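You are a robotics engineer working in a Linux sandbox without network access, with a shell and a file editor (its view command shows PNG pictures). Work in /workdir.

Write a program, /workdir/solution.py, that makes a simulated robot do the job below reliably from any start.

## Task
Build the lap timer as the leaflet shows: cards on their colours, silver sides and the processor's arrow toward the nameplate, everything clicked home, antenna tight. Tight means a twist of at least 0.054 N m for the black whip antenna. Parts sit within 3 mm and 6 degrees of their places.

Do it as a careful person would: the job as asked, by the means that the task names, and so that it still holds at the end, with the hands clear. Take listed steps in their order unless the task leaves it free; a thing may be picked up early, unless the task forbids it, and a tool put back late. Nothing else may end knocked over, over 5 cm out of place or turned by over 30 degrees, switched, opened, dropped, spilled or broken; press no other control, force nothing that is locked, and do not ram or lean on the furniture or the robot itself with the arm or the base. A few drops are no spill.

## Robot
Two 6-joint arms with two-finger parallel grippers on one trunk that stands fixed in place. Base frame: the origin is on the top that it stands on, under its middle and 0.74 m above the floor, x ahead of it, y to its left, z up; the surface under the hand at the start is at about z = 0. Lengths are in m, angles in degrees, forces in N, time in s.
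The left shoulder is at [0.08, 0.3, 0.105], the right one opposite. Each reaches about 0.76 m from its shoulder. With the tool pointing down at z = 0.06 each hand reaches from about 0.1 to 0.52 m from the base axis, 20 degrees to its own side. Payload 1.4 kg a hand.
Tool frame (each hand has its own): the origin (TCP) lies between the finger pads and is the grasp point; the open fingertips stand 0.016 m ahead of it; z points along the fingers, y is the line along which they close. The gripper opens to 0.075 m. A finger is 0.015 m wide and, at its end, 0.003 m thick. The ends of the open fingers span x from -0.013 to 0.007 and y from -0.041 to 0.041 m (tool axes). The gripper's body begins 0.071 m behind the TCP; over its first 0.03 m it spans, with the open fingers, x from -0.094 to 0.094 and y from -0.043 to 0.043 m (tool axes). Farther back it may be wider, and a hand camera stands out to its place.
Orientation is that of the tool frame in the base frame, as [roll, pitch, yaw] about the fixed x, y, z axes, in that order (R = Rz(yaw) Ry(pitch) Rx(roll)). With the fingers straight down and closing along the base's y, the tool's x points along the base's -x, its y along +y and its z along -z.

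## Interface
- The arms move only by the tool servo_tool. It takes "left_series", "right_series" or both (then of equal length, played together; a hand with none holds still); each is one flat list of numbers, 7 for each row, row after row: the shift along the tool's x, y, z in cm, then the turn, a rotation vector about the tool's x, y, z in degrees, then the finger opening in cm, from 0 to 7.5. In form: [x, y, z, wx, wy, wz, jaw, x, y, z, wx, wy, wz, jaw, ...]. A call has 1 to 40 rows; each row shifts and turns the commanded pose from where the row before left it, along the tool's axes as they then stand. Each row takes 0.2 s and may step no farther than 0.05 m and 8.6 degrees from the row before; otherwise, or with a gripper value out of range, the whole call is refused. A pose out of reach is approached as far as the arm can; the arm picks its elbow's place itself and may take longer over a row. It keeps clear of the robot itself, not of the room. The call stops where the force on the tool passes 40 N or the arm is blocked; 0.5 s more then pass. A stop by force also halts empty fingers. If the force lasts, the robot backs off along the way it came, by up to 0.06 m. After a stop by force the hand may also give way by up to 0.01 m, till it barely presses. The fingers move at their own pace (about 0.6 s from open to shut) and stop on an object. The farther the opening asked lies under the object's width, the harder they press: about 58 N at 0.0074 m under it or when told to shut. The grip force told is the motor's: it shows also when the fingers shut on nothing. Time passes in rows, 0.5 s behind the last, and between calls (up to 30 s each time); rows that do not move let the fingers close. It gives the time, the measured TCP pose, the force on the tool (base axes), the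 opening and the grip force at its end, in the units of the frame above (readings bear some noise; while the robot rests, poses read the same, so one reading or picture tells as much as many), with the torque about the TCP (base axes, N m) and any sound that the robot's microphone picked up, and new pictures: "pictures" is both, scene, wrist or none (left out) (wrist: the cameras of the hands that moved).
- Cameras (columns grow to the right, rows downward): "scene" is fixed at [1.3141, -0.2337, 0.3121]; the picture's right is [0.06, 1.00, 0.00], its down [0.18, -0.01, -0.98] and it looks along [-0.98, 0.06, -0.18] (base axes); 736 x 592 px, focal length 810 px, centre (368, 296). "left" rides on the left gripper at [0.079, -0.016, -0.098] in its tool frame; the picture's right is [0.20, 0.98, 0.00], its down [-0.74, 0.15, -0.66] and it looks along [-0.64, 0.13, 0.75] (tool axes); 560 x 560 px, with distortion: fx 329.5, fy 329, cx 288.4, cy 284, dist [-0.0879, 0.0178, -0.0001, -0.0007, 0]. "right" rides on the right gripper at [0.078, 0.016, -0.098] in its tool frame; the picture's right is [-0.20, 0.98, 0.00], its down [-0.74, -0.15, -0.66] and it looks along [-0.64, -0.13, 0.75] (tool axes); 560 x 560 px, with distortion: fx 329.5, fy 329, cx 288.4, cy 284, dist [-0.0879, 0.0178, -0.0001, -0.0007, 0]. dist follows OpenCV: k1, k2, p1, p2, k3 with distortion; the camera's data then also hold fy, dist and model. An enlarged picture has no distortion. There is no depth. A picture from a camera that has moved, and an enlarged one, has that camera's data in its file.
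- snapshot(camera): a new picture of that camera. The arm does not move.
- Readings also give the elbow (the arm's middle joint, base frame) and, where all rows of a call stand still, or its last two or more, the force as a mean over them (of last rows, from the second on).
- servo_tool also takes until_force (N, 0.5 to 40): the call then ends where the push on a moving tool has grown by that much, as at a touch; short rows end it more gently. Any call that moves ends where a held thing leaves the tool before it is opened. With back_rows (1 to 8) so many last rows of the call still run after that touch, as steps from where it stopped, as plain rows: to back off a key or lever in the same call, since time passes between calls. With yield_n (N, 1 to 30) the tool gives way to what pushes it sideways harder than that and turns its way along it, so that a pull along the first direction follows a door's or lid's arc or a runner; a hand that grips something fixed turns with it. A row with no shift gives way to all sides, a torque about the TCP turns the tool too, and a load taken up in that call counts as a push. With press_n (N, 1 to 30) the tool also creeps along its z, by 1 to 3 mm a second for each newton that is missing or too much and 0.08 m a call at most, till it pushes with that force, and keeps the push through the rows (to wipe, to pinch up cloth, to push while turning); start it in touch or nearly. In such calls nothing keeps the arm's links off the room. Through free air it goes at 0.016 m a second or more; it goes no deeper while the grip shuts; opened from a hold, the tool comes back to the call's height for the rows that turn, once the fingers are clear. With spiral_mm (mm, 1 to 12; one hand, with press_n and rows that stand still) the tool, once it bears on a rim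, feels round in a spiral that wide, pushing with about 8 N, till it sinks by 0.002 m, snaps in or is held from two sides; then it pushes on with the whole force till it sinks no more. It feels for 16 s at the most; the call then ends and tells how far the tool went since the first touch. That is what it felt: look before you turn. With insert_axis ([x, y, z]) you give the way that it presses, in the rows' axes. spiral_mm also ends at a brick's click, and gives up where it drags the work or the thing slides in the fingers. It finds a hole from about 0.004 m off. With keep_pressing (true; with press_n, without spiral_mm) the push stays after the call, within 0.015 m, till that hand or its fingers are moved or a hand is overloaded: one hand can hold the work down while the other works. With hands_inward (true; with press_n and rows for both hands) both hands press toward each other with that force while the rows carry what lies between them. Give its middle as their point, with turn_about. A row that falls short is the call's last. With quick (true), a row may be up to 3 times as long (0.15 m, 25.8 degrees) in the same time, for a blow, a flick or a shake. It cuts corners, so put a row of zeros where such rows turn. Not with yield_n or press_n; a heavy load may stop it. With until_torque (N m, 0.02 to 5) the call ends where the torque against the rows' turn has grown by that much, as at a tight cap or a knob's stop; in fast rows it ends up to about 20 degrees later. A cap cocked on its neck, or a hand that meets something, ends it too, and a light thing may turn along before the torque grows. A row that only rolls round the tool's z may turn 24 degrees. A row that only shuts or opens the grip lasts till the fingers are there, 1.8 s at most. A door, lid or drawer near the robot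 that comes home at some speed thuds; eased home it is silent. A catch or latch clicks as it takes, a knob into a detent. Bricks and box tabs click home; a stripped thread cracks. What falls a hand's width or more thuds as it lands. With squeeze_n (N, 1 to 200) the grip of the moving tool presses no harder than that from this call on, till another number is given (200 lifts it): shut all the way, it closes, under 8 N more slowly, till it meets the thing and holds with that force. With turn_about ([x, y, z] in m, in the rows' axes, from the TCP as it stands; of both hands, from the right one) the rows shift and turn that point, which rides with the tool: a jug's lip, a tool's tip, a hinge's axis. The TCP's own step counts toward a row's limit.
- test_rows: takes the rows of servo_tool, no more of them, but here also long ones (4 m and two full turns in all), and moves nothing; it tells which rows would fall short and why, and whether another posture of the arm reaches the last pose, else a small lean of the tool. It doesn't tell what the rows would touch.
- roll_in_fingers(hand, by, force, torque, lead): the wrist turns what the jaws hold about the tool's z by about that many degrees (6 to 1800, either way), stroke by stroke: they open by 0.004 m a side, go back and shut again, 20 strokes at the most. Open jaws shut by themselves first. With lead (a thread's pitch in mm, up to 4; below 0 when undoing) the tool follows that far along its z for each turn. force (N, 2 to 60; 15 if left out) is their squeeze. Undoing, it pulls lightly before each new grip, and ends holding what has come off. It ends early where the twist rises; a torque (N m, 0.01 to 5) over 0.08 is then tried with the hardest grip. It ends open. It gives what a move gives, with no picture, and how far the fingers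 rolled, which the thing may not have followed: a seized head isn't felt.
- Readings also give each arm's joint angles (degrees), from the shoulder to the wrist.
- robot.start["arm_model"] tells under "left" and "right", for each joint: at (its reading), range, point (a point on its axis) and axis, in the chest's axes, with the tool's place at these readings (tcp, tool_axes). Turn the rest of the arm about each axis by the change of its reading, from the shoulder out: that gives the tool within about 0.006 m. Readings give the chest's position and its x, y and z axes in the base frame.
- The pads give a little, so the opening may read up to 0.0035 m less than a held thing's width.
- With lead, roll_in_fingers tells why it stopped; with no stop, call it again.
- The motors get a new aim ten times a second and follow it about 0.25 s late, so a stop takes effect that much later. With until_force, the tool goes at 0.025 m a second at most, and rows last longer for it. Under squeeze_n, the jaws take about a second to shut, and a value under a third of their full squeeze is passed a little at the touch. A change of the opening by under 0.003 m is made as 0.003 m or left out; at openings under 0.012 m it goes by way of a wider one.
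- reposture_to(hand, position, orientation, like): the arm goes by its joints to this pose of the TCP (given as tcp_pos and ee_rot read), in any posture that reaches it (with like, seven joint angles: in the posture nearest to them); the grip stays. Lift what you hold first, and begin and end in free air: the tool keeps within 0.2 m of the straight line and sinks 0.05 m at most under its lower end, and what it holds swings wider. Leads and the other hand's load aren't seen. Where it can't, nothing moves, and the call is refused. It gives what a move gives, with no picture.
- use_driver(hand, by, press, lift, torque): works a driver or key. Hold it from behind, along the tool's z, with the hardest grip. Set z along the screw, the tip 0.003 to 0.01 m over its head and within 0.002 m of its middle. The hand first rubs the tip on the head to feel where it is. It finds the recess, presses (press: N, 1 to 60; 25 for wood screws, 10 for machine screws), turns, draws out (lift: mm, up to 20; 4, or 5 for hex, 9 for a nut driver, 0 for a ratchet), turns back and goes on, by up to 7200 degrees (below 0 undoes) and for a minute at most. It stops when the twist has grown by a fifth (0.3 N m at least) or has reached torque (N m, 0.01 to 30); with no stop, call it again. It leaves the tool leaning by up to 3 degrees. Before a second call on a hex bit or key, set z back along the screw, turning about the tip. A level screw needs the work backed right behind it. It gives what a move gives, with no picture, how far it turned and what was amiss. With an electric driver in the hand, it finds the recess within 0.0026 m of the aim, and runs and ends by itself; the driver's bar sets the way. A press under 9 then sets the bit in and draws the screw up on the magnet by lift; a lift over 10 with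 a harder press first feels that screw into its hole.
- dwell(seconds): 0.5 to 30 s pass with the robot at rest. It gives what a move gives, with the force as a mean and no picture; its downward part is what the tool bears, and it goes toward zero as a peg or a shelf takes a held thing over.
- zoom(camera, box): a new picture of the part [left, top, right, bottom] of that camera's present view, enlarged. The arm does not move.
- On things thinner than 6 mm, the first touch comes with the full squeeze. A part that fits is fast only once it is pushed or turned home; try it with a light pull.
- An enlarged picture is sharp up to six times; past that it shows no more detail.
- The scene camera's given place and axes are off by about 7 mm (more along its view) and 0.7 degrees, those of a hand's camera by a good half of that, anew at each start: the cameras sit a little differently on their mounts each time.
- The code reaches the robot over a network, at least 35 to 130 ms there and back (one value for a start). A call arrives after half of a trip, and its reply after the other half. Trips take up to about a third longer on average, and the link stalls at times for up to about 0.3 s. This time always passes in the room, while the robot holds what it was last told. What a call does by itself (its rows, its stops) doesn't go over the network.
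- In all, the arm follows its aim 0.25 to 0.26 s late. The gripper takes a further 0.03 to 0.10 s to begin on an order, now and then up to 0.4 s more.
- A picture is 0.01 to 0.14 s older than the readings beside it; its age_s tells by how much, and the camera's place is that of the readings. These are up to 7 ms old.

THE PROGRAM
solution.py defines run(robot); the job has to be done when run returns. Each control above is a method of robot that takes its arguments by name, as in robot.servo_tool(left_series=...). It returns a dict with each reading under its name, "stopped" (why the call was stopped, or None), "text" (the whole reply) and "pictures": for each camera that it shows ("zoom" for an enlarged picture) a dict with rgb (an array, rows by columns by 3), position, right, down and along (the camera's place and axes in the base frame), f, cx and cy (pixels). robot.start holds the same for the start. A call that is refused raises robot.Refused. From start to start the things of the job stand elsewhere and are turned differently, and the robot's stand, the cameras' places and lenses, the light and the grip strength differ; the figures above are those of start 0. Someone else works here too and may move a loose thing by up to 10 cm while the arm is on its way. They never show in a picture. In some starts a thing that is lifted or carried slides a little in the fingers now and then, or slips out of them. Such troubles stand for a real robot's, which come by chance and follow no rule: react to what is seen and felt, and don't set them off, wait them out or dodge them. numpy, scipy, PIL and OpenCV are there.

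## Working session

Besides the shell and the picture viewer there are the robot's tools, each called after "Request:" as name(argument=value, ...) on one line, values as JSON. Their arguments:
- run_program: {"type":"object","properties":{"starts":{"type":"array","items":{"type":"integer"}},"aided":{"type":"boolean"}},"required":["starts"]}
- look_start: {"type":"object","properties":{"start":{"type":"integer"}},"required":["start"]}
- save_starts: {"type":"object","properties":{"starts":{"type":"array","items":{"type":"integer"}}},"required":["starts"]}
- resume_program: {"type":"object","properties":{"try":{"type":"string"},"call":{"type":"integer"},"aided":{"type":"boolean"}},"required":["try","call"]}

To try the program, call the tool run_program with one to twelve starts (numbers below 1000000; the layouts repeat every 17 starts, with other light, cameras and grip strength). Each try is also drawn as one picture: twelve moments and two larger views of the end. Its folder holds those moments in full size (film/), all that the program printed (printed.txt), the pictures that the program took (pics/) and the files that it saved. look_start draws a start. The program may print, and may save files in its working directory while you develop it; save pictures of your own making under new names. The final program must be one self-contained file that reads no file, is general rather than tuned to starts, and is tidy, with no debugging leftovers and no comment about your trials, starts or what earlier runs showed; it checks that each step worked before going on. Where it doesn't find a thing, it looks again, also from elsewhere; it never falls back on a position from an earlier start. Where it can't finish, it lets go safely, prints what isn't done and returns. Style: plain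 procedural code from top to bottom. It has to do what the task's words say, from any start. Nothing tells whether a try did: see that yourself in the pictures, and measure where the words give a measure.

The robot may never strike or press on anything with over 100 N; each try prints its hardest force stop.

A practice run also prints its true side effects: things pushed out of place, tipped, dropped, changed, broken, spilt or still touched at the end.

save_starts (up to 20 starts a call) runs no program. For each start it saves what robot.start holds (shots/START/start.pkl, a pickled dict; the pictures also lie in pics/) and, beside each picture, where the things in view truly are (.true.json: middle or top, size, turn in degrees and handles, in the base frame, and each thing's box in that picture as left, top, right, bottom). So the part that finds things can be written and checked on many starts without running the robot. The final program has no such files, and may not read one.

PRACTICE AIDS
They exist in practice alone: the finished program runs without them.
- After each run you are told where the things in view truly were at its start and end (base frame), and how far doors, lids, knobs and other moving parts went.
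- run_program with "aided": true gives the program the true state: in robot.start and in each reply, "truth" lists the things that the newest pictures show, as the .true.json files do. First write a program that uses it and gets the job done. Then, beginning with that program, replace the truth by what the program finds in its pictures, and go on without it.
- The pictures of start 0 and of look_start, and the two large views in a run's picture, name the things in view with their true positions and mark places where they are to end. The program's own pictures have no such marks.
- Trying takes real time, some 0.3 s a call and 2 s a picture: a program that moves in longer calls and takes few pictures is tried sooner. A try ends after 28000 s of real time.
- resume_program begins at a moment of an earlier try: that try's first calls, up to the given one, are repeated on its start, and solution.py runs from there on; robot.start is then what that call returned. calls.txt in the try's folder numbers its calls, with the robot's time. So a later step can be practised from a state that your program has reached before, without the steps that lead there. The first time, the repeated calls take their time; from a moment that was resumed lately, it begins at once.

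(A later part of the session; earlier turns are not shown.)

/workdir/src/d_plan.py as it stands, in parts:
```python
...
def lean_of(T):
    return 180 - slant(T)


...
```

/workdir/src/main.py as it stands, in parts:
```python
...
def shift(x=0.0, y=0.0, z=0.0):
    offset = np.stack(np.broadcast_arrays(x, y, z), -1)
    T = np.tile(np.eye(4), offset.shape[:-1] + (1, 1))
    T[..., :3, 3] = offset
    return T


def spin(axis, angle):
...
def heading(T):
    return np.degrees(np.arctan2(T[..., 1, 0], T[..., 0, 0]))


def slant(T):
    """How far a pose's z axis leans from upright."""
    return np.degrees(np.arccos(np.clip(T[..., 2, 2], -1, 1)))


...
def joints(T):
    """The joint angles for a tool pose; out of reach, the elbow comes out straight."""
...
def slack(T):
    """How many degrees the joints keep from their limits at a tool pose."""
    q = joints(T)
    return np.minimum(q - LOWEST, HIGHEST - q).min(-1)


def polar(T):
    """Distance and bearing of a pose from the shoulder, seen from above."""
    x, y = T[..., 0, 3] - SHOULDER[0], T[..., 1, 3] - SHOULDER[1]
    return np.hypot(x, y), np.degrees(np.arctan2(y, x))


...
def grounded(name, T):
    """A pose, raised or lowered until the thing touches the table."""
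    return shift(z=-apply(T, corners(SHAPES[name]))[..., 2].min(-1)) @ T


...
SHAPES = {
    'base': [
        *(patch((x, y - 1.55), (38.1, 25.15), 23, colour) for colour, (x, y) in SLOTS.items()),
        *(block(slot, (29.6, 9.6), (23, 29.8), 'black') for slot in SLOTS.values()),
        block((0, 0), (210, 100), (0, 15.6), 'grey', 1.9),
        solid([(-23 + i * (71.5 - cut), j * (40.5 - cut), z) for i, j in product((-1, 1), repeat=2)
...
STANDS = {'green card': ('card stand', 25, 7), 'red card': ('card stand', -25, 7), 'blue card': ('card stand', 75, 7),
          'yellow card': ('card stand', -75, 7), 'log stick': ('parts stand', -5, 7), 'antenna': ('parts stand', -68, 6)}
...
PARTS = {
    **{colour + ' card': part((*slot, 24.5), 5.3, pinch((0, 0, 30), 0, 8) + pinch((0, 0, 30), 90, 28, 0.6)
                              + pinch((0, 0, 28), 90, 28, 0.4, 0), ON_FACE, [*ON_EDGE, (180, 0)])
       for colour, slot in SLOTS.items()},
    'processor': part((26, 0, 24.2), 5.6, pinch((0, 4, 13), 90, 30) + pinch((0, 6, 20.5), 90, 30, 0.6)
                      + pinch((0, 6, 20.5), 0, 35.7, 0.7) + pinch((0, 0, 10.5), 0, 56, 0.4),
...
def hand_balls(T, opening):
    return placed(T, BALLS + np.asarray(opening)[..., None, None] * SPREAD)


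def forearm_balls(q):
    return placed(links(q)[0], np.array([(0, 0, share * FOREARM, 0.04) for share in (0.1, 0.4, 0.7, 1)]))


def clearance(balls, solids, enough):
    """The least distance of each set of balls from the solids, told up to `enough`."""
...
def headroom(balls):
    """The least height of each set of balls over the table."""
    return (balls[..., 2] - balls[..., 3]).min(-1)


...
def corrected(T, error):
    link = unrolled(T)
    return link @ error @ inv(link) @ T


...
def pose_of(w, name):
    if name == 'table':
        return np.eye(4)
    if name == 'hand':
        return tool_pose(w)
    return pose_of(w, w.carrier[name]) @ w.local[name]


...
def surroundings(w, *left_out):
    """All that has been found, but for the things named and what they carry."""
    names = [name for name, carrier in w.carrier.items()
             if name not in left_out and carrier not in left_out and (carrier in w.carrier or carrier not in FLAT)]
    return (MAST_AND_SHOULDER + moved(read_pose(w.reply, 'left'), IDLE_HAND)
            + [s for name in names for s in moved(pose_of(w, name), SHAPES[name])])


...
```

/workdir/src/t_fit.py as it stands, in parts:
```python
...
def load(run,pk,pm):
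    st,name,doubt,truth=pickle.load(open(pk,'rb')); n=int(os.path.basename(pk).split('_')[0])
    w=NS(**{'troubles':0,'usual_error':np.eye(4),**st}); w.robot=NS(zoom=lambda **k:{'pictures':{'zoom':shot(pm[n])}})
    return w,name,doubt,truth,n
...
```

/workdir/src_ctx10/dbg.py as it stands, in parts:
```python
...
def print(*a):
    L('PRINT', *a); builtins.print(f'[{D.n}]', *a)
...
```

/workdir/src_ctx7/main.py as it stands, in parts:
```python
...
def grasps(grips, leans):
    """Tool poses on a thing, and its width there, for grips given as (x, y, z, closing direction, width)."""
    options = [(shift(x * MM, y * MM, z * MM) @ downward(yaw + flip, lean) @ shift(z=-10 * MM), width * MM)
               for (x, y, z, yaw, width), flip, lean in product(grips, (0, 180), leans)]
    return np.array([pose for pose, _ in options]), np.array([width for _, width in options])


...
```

View /workdir/runs/037_start42/film.png

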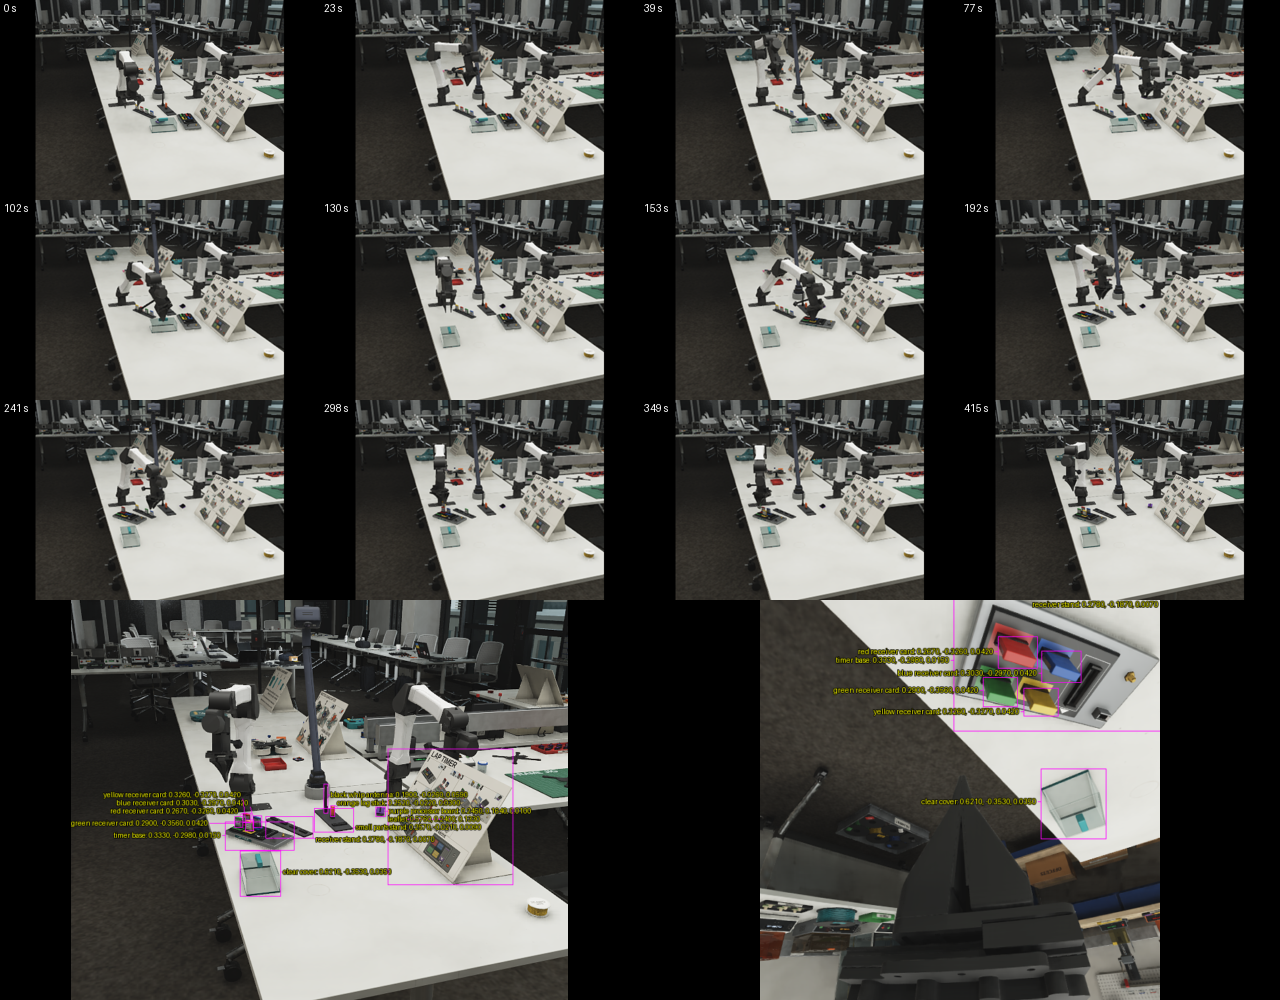

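```bash
cd /workdir/src; cp -r /workdir/src /workdir/src_ctx11; (echo 0 1 2 3 4 5 6 7; echo 8 9 10 11 12 13 15 16) | DROP=1 OMP_NUM_THREADS=1 timeout 570 xargs -P2 -L1 sh -c 'python3 t_plan.py q "$@" > /tmp/drop_$1.txt 2>&1' _ ; cat /tmp/drop_0.txt /tmp/drop_8.txt | sed -E 's/(!![^;]*; )\1+/\1xN /g' | cut -c1-260 | head -120
```

```text
0 left ['blue card', 'yellow card', 'green card', 'processor', 'cover'] 34s calls 181 rows 1009 pics 63 slack (3.8, 'grip base')
    slide 16 (485,-108,0 h91 s0 r466)->(345,-308,0 h31 s0 r285) goal (345,-308,0 h31 s0 r285); 
   DROP blue card (387,-186,4 h-91 s90 r347) lie1; !!blue card: no way to move the blue card; xN 
   DROP yellow card (244,-184,4 h-121 s90 r217) lie0; !!yellow card: no way to move the yellow card; xN 
   DROP green card (289,-246,4 h-113 s90 r236) lie0; !!green card: no way to move the green card; xN 
   DROP processor (341,-199,15 h142 s90 r299) lie1; !!processor: no way to move the processor; xN 
   DROP cover (531,-253,45 h-15 s90 r473) lie2; !!cover: no way to move the cover; xN 
   DROP log stick (444,-239,4 h143 s90 r388) lie0; put log stick lean-90/90 w18 table(462,-91,4 h13 s90 r453); put log stick lean-60/60 w18 parts stand; 
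   DROP antenna (289,-156,9 h-42 s93 r270) lie0; put antenna lean90/90 w10 table(518,-223,9 h-153 s93 r465); put antenna lean52/52 w10 base
1 left ['blue card', 'cover', 'log stick'] 21s calls 219 rows 1229 pics 76 slack (3.1, 'put yellow card')
    slide 10 (567,-139,0 h69 s0 r532)->(407,-299,0 h84 s0 r347) goal (407,-299,0 h84 s0 r347); 
   DROP blue card (320,-267,4 h-28 s90 r262) lie1; !!blue card: no way to move the blue card; xN 
   DROP yellow card (264,-275,4 h141 s90 r206) lie1; put yellow card lean45/45 w28 card stand; 
   DROP green card (301,-259,4 h134 s90 r245) lie1; !!green card: there is no free way for the hand; xN put green card lean45/45 w28 card stand; !!green card: there is no free way for the hand; put green card lean45/45 w28 card stand; !!green card: there is no
   DROP processor (352,-109,1 h-120 s25 r349) lie5; put processor lean-15/15 w36 base; 
   DROP cover (615,-197,45 h143 s90 r564) lie1; !!cover: no way to move the cover; xN 
   DROP log stick (426,-80,4 h33 s90 r427) lie0; !!log stick: no way to move the log stick; xN 
   DROP antenna (283,-209,9 h-33 s93 r241) lie0; put antenna lean52/52 w10 base
2 left ['blue card', 'yellow card', 'green card'] 24s calls 252 rows 1402 pics 85 slack (3.4, 'grip processor')
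    slide 20 (556,-188,0 h-95 s0 r508)->(396,-208,0 h100 s0 r348) goal (396,-208,0 h100 s0 r348); 
   DROP blue card (292,-263,4 h-80 s90 r235) lie1; !!blue card: no way to move the blue card; xN 
   DROP yellow card (233,-44,4 h-87 s90 r309) lie0; !!yellow card: no way to move the yellow card; xN 
   DROP green card (303,-303,4 h-2 s90 r243) lie0; !!green card: no way to move the green card; xN 
   DROP processor (227,-65,0 h15 s0 r289) lie0; 
   DROP cover (570,-203,45 h30 s90 r519) lie2; put cover lean-45/45 w55 table(547,-81,0 h-72 s0 r534); put cover lean-23/23 w55 base; 
   DROP log stick (357,-71,4 h110 s90 r376) lie0; put log stick lean-90/90 w18 table(549,-223,4 h-158 s90 r495); put log stick lean-60/60 w18 parts stand; 
   DROP antenna (370,-41,9 h61 s93 r404) lie0; put antenna lean75/105 w10 table(549,-314,9 h-168 s93 r489); put antenna lean52/52 w10 base
3 left ['blue card', 'yellow card', 'green card', 'cover'] 54s calls 181 rows 1057 pics 65 slack (3.1, 'put antenna')
    slide 4 (277,-200,0 h-179 s0 r239)->(317,-180,0 h166 s0 r284) goal (317,-180,0 h166 s0 r284); 
   DROP blue card (193,42,4 h92 s90 r367) lie0; !!blue card: no way to move the blue card; xN 
   DROP yellow card (280,-91,4 h45 s90 r304) lie1; !!yellow card: no way to move the yellow card; xN 
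   DROP green card (350,-44,4 h55 s90 r387) lie1; !!green card: no way to move the green card; xN 
   DROP processor (357,-86,1 h-32 s25 r366) lie5; put processor lean-15/15 w36 base; 
   DROP cover (290,-363,45 h159 s90 r239) lie1; !!cover: no way to move the cover; xN 
   DROP log stick (384,-10,4 h-108 s90 r435) lie0; put log stick lean-60/60 w18 parts stand; put log stick lean-22/22 w18 base; 
   DROP antenna (323,-40,9 h126 s93 r370) lie0; put antenna lean-83/97 w10 table(375,-411,9 h-41 s93 r334); put antenna lean52/52 w10 base
4 left ['blue card', 'yellow card', 'green card', 'processor', 'cover'] 30s calls 180 rows 974 pics 61 slack (3.5, 'put antenna')
    slide 22 (552,-232,0 h-110 s0 r497)->(552,-272,0 h-5 s0 r493) goal (332,-332,0 h10 s0 r274); slide 13 (552,-272,0 h-5 s0 r493)->(332,-332,0 h10 s0 r274) goal (332,-332,0 h10 s0 r274); 
   DROP blue card (400,-248,4 h136 s90 r344) lie0; !!blue card: no way to move the blue card; xN 
   DROP yellow card (292,-249,4 h92 s90 r237) lie1; !!yellow card: no way to move the yellow card; xN 
   DROP green card (363,-129,36 h-135 s180 r348) lie4; !!green card: no way to move the green card; xN 
   DROP processor (456,-106,15 h145 s90 r441) lie1; !!processor: no way to move the processor; xN 
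   DROP cover (538,-200,45 h-41 s90 r488) lie1; !!cover: no way to move the cover; xN 
   DROP log stick (302,-122,4 h-168 s90 r301) lie0; put log stick lean75/105 w18 table(242,-103,4 h-82 s90 r268); put log stick lean-60/60 w18 parts stand; 
   DROP antenna (372,-94,9 h-110 s93 r374) lie0; put antenna lean52/52 w10 base
5 left ['yellow card', 'cover'] 27s calls 335 rows 1676 pics 117 slack (3.0, 'put blue card')
    slide 17 (475,-76,0 h76 s0 r472)->(335,-296,0 h16 s0 r275) goal (335,-296,0 h16 s0 r275); 
   DROP blue card (379,-168,4 h74 s90 r346) lie0; put blue card lean-90/90 w28 table(456,-103,4 h11 s90 r442); put blue card lean45/45 w28 card stand; 
   DROP yellow card (266,-244,36 h-140 s180 r213) lie4; !!yellow card: no way to move the yellow card; xN 
   DROP green card (269,-100,4 h-143 s90 r289) lie0; put green card lean90/90 w28 table(440,-75,4 h-141 s90 r441); put green card lean45/45 w28 card stand; 
   DROP processor (385,-102,1 h7 s25 r380) lie5; 
   DROP cover (496,-258,45 h-48 s90 r438) lie2; !!cover: no way to move the cover; xN 
   DROP log stick (177,-73,4 h-131 s90 r255) lie1; put log stick lean-90/90 w18 table(447,-101,4 h33 s90 r435); put log stick lean-60/60 w18 parts stand; 
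   DROP antenna (229,-90,9 h-125 s93 r269) lie0; put antenna lean90/90 w10 table(396,-40,9 h24 s93 r424); put antenna lean52/52 w10 base
6 left ['blue card', 'yellow card', 'green card'] 26s calls 204 rows 1162 pics 73 slack (3.0, 'grip log stick')
    slide 11 (451,-111,0 h-47 s0 r434)->(371,-251,0 h-92 s0 r315) goal (371,-251,0 h-92 s0 r315); 
   DROP blue card (324,-106,14 h-12 s90 r327) lie2; !!blue card: no way to move the blue card; xN 
   DROP yellow card (236,-147,4 h179 s90 r233) lie1; !!yellow card: no way to move the yellow card; xN 
   DROP green card (259,-209,4 h-144 s90 r219) lie0; !!green card: no way to move the green card; xN 
   DROP processor (371,-49,0 h70 s0 r400) lie0; 
   DROP cover (553,-186,0 h-63 s0 r506) lie0; put cover lean-22/22 w55 base; 
   DROP log stick (363,-57,4 h25 s90 r389) lie1; put log stick lean-90/90 w18 table(500,-272,4 h-178 s90 r441); put log stick lean-60/60 w18 parts stand; 
   DROP antenna (271,-176,9 h-122 s93 r245) lie0; put antenna lean53/53 w10 base
7 left ['blue card', 'yellow card', 'green card', 'cover'] 28s calls 202 rows 1129 pics 65 slack (1.5, 'put cover')
    put cover lean-7/7 w13 table(222,142,0 h-79 s0 r471); slide 22 (745,-85,0 h45 s0 r718)->(365,-325,0 h45 s0 r306) goal (365,-325,0 h45 s0 r306); 
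   DROP blue card (290,-273,4 h28 s90 r232) lie1; !!blue card: no way to move the blue card; xN 
   DROP yellow card (240,-257,4 h101 s90 r185) lie0; !!yellow card: no way to move the yellow card; xN 
   DROP green card (273,-207,4 h52 s90 r232) lie1; !!green card: no way to move the green card; xN 
   DROP processor (154,16,1 h65 s25 r330) lie5; 
   DROP cover (224,38,45 h38 s90 r375) lie2; !!cover: no way to move the cover; xN 
   DROP log stick (311,-228,4 h52 s90 r261) lie1; put log stick lean45/45 w18 parts stand; 
   DROP antenna (292,-183,9 h-18 s93 r260) lie0; put antenna lean53/53 w10 base
8 left ['blue card', 'yellow card', 'green card', 'processor', 'cover', 'log stick'] 42s calls 166 rows 952 pics 55 slack (3.9, 'put red card')
    put processor lean0/0 w30 table(250,107,0 h-86 s0 r450); put cover lean-30/30 w55 table(256,203,0 h165 s0 r540); slide 22 (494,46,0 h-5 s0 r555)->(354,-294,0 h40 s0 r294) goal (354,-294,0 h40 s0 r294); 
   DROP blue card (357,-68,4 h-40 s90 r376) lie0; !!blue card: no way to move the blue card; xN 
   DROP yellow card (231,-286,36 h-165 s180 r171) lie4; !!yellow card: no way to move the yellow card; xN 
   DROP green card (423,-166,4 h24 s90 r387) lie0; !!green card: no way to move the green card; xN 
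   DROP processor (264,-103,15 h93 s90 r283) lie2; !!processor: no way to move the processor; xN 
   DROP cover (280,106,45 h118 s90 r462) lie1; !!cover: no way to move the cover; xN 
   DROP log stick (272,-149,4 h25 s90 r260) lie1; !!log stick: no way to move the log stick; xN 
   DROP antenna (218,-166,9 h-114 s93 r208) lie0; put antenna lean-67/67 w10 parts stand
9 left ['blue card', 'green card', 'processor', 'cover'] 32s calls 249 rows 1381 pics 86 slack (3.5, 'put red card')
    slide 18 (506,-45,0 h180 s0 r514)->(406,-265,0 h90 s0 r348) goal (406,-265,0 h90 s0 r348); 
   DROP blue card (339,-177,36 h109 s180 r305) lie4; !!blue card: no way to move the blue card; xN 
   DROP yellow card (300,-330,4 h-99 s90 r242) lie0; put yellow card lean83/83 w28 table(451,-76,4 h-120 s90 r451); put yellow card lean45/45 w28 card stand; 
   DROP green card (275,-261,14 h-42 s90 r218) lie3; !!green card: no way to move the green card; xN 
   DROP processor (336,-51,15 h72 s90 r371) lie2; !!processor: no way to move the processor; xN 
   DROP cover (562,-109,45 h-102 s90 r536) lie2; !!cover: no way to move the cover; xN 
   DROP log stick (286,-212,4 h116 s90 r243) lie0; put log stick lean-52/128 w18 table(285,-284,4 h1 s90 r225); put log stick lean-60/60 w18 parts stand; 
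   DROP antenna (266,-46,9 h63 s93 r327) lie0; put antenna lean90/90 w10 table(445,-70,9 h-139 s93 r448); put antenna lean53/53 w10 base
10 left ['yellow card', 'processor', 'cover'] 35s calls 348 rows 1776 pics 118 slack (3.1, 'put antenna')
    put processor lean-8/8 w30 table(195,-73,0 h-63 s0 r264); slide 35 (467,31,0 h10 s0 r525)->(367,-249,0 h10 s0 r311) goal (327,-249,0 h40 s0 r272); 
   DROP blue card (435,-19,4 h-171 s90 r469) lie0; put blue card lean-82/98 w28 table(388,44,4 h30 s90 r475); put blue card lean45/45 w28 card stand; 
   DROP yellow card (371,-171,4 h18 s90 r337) lie1; !!yellow card: no way to move the yellow card; xN 
   DROP green card (341,-150,4 h47 s90 r319) lie0; put green card lean90/90 w28 table(325,25,4 h12 s90 r420); put green card lean45/45 w28 card stand; 
   DROP processor (254,-83,15 h-136 s90 r291) lie2; !!processor: no way to move the processor; xN 
   DROP cover (564,-185,45 h143 s90 r517) lie1; !!cover: no way to move the cover; xN 
   DROP log stick (261,-63,4 h-62 s90 r311) lie1; put log stick lean-90/90 w18 table(157,-92,4 h-67 s90 r230); put log stick lean-60/60 w18 parts stand; 
   DROP antenna (217,22,9 h42 s93 r358) lie0; put antenna lean60/60 w10 parts stand
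11 left ['yellow card', 'green card', 'processor'] 53s calls 246 rows 1348 pics 88 slack (3.0, 'put blue card')
    
   DROP blue card (202,-124,4 h110 s90 r226) lie1; put blue card lean45/45 w28 card stand; slide 4 (288,-185,0 h-114 s0 r255)->(308,-185,0 h-84 s0 r273) goal (308,-185,0 h-84 s0 r273); 
   DROP yellow card (135,-102,4 h-173 s90 r212) lie1; !!yellow card: no way to move the yellow card; xN 
   DROP green card (202,-33,14 h173 s90 r303) lie3; !!green card: no way to move the green card; xN 
   DROP processor (219,-31,20 h-102 s180 r313) lie3; !!processor: no way to move the processor; xN 
   DROP cover (205,-501,0 h-112 s0 r248) lie0; 
   DROP log stick (309,-35,4 h179 s90 r363) lie0; put log stick lean-90/90 w18 table(357,-535,4 h157 s90 r379); put log stick lean-60/60 w18 parts stand; put log stick lean-23/23 w9 base; 
   DROP antenna (292,-1,9 h-133 s93 r379) lie0; put antenna lean90/90 w10 table(392,-519,9 h-58 s93 r398); put antenna lean53/53 w10 base
12 left ['blue card', 'yellow card', 'green card', 'processor'] 35s calls 201 rows 1144 pics 71 slack (3.9, 'put red card')
    slide 10 (539,-25,0 h88 s0 r552)->(379,-205,0 h88 s0 r333) goal (379,-205,0 h88 s0 r333); 
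   DROP blue card (286,-185,14 h117 s90 r254) lie2; !!blue card: no way to move the blue card; xN 
   DROP yellow card (305,-258,4 h41 s90 r248) lie1; !!yellow card: no way to move the yellow card; xN 
   DROP green card (231,-65,4 h-60 s90 r291) lie1; !!green card: no way to move the green card; xN 
   DROP processor (402,-46,15 h-3 s90 r426) lie2; !!processor: no way to move the processor; xN 
   DROP cover (523,-122,0 h73 s0 r496) lie0; put cover lean-23/23 w13 base; 
   DROP log stick (178,174,4 h104 s90 r489) lie0; put log stick lean-75/105 w18 table(522,-238,4 h-1 s90 r466); put log stick lean-60/60 w18 parts stand; put log stick lean-22/22 w18 base; 
   DROP antenna (245,-29,9 h76 s93 r328) lie0; put antenna lean-82/98 w10 table(320,-30,9 h-115 s93 r375); put antenna lean53/53 w10 base
13 left ['cover', 'log stick'] 22s calls 348 rows 1827 pics 121 slack (3.2, 'put antenna')
    slide 29 (457,16,0 h-174 s0 r507)->(457,-4,0 h51 s0 r495) goal (237,-104,0 h6 s0 r264); slide 18 (457,-4,0 h51 s0 r495)->(237,-104,0 h6 s0 r264) goal (237,-104,0 h6 s0 r264); 
   DROP blue card (397,-259,4 h50 s90 r339) lie1; put blue card lean90/90 w28 table(461,-276,4 h145 s90 r402); put blue card lean45/45 w28 card stand; 
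```

```bash
cd /workdir/src; cat > t_flip.py <<'EOF'
import pickle, numpy as np, main as m
from types import SimpleNamespace as NS
np.set_printoptions(precision=2,suppress=True,linewidth=200)
def pp(T): return f"({T[0,3]*1000:.0f},{T[1,3]*1000:.0f},{T[2,3]*1000:.0f} h{m.heading(T):.0f} s{m.slant(T):.0f} r{m.polar(T)[0]*1000:.0f})"
# which grasps clear the table, ignoring reach
for name in ('red card','processor','cover','log stick'):
    p=m.PARTS[name]; print(name)
    fam=np.arange(len(p.grasps))//98; lean=np.tile(np.arange(-180,181,7.5),len(p.grasps)//49); flip=(np.arange(len(p.grasps))//49)%2
    op=np.minimum(p.widths+p.spare,0.075)
    own=m.clearance(m.hand_balls(p.grasps,op),m.SHAPES[name],0.005)>m.MM
    for k,lie in enumerate(p.lies):
        T=m.grounded(name,lie)@p.grasps
        h=np.min([m.headroom(m.hand_balls(T@m.shift(z=-b),op)) for b in (0,0.02,0.045)],0)
        ok=(h>0.0015)&own&(m.lean_of(T)<75)
        s=[]
        for f in range(fam.max()+1):
            for fl in (0,):
                l=lean[ok&(fam==f)&(flip==fl)]
                if len(l):
                    runs=np.split(l,np.flatnonzero(np.diff(l)>8)+1)
                    s.append(f"f{f}w{p.widths[f*98]*1000:.0f}:"+','.join(f"{r[0]:.0f}..{r[-1]:.0f}" for r in runs))
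        print('  lie',k,pp(lie),' '.join(s))
EOF
python3 t_flip.py
```

```text
red card
  lie 0 (0,0,0 h0 s90 r306) f2w28:-120..-52
  lie 1 (0,0,0 h0 s90 r306) f2w28:60..128
  lie 2 (0,0,0 h0 s90 r306) f0w8:60..135
  lie 3 (0,0,0 h0 s90 r306) f0w8:-120..-45
  lie 4 (0,0,0 h0 s180 r306) f2w28:-180..-135,150..180
processor
  lie 0 (0,0,0 h0 s0 r306) f0w30:-30..45 f1w30:-38..45 f2w36:-38..45 f3w56:-30..45
  lie 1 (0,0,0 h0 s90 r306) f2w36:60..105 f3w56:60..135
  lie 2 (0,0,0 h0 s90 r306) f2w36:-52..-45 f3w56:-120..-45
  lie 3 (0,0,0 h0 s180 r306) f3w56:-180..-135,150..180
  lie 4 (0,0,0 h0 s25 r306) f1w30:-22..52 f2w36:-8..75 f3w56:0..68
  lie 5 (0,0,0 h0 s25 r306) f1w30:-22..45 f2w36:-52..22 f3w56:-52..15
cover
  lie 0 (0,0,0 h0 s0 r306) f0w13:-30..60 f1w55:-45..60
  lie 1 (0,0,0 h0 s90 r306) f1w55:-45..-30
  lie 2 (0,0,0 h0 s90 r306) f1w55:45..82
log stick
  lie 0 (0,0,0 h0 s90 r306) f2w18:-120..-45
  lie 1 (0,0,0 h0 s90 r306) f2w18:60..135
  lie 2 (0,0,0 h0 s90 r306) f0w9:60..135
  lie 3 (0,0,0 h0 s90 r306) f0w9:-120..-45
```

```bash
cd /workdir/src; cat > t_flip2.py <<'EOF'
import pickle, numpy as np, main as m, glob
from types import SimpleNamespace as NS
np.set_printoptions(precision=1,suppress=True,linewidth=200)
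def pp(T): return f"({T[0,3]*1000:.0f},{T[1,3]*1000:.0f},{T[2,3]*1000:.0f} h{m.heading(T):.0f} s{m.slant(T):.0f} r{m.polar(T)[0]*1000:.0f})"
for run in sorted(glob.glob('/workdir/runs/037_*')):
    for f in sorted(glob.glob(run+'/s*.pkl'),key=lambda f:int(f.split('/s')[-1][:-4])):
        st,names,truth=pickle.load(open(f,'rb'))
        if names[0]=='blue card': break
    w=NS(**st); name='blue card'; p=m.PARTS[name]
    stand,x,z=m.STANDS[name]; slots=m.pose_of(w,stand)@m.shift(x*m.MM,0,z*m.MM)@m.spin(2,(0,180))
    idx=[i for i in range(196,294) if abs(np.arange(-180,181,7.5)[i%49]+45)<1]
    print(run[-8:],pp(m.pose_of(w,stand)),pp(m.pose_of(w,'base')))
    for i in idx:
        T=slots[0]@p.grasps[i]; rd=m.corrected(T,np.linalg.inv(w.error))
        ap=[T@m.shift(z=-b) for b in (0,0.02,0.045)]
        balls=np.concatenate([m.forearm_balls(m.joints(ap[-1])),*(m.hand_balls(a,0.044) for a in ap)],-2)
        print('   slack',m.slack(rd).round(),m.joints(rd),'head',(m.headroom(balls)*1000).round(1),'near',(m.clearance(balls,m.surroundings(w,name),0.005)*1000).round(1),'far',(m.clearance(balls,m.surroundings(w,name,stand),0.02)*1000).round(1))
EOF
python3 t_flip2.py
```

```text
start100 (235,-149,0 h8 s0 r231) (338,-276,0 h46 s0 r279)
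   slack 2.0 [ 54.4  41.3  85.3  85.6 118.1 -35.3] head 7.1 near -29.7 far -29.7
   slack 37.0 [ -0.6  11.2 130.9  42.3  44.5  81.3] head 7.1 near -15.9 far -15.9
start101 (251,-155,0 h1 s0 r240) (362,-297,0 h42 s0 r302)
   slack -7.0 [ 49.   49.6  75.2  94.7 119.5 -31. ] head 7.1 near -9.7 far -9.7
   slack 36.0 [ -3.   14.3 127.7  44.8  46.7  82.4] head 7.1 near -18.7 far -18.7
start110 (282,-195,0 h26 s0 r246) (344,-301,0 h36 s0 r284)
   slack 18.0 [ 53.8  35.3 100.3  70.1 130.9 -53.3] head 7.1 near -6.9 far -6.9
   slack 16.0 [ 1.1 34.7 96.2 72.4 52.3 56. ] head 7.1 near -20.1 far -20.1
start112 (320,-125,0 h31 s0 r314) (344,-272,0 h41 s0 r286)
   slack 5.0 [ 55.3  51.4  70.1  83.2 131.2 -56.2] head 7.1 near -0.9 far -0.9
   slack 10.0 [11.1 47.6 76.2 77.5 49.5 60.9] head 7.1 near -9.3 far -9.3
start113 (98,41,0 h-81 s0 r343) (282,-183,0 h-113 s0 r251)
   slack 5.0 [53.4 39.2 94.1 82.7 59.6 35. ] head 7.1 near 2.3 far 2.3
   slack 34.0 [113.   15.6 124.9  53.8 132.5 -69.6] head 7.1 near -53.5 far -53.5
_start41 (295,-149,0 h-16 s0 r280) (334,-327,0 h14 s0 r275)
   slack -13.0 [ 38.6  57.2  56.8 101.5 110.8 -28.2] head 7.1 near -23.1 far -23.1
   slack 11.0 [ -6.2   5.7 139.3  20.3  42.5 107.2] head 7.1 near -11.8 far -11.8
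_start42 (283,-193,0 h26 s0 r247) (333,-308,0 h37 s0 r273)
   slack 17.0 [ 53.8  35.4  99.6  70.8 131.2 -52.9] head 7.1 near -7.8 far -7.8
   slack 15.0 [ 1.3 35.1 95.8 73.1 52.5 56. ] head 7.1 near -15.9 far -15.9
_start47 (355,-199,0 h15 s0 r311) (252,-86,0 h3 s0 r287)
   slack 9.0 [ 41.6  46.7  77.2  78.6 130.4 -60.2] head 7.1 near -7.0 far -7.0
   slack 16.0 [-4.1 41.1 83.4 71.9 49.3 60.5] head 7.1 near 5.0 far 20.0
_start49 (238,-148,0 h8 s0 r234) (347,-277,0 h45 s0 r288)
   slack 2.0 [ 54.   41.3  84.7  86.2 117.5 -35.7] head 7.1 near -29.7 far -29.7
   slack 36.0 [ -0.5  10.6 131.6  41.6  43.9  81.7] head 7.1 near -15.9 far -15.9
_start95 (323,-126,0 h30 s0 r315) (384,-266,0 h-96 s0 r326)
   slack 3.0 [ 55.3  52.4  68.9  85.3 131.1 -55.7] head 7.1 near 5.0 far 20.0
   slack 9.0 [10.9 47.5 75.2 79.1 49.5 59.6] head 7.1 near -21.6 far -21.6
_start96 (99,44,0 h-81 s0 r346) (285,-182,0 h-114 s0 r254)
   slack 6.0 [53.  38.7 94.6 82.5 58.8 34.8] head 7.1 near 2.3 far 2.3
   slack 34.0 [112.2  14.8 124.8  53.7 131.8 -70.7] head 7.1 near -56.0 far -56.0
_start97 (194,-117,0 h-7 s0 r227) (390,-238,0 h89 s0 r336)
   slack -12.0 [ 55.   53.   71.4 100.2 110.5 -20.5] head 7.1 near 5.0 far 20.0
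   slack 16.0 [  4.   -3.8 147.7  29.1  47.4 101.8] head 7.1 near 5.0 far 20.0
```

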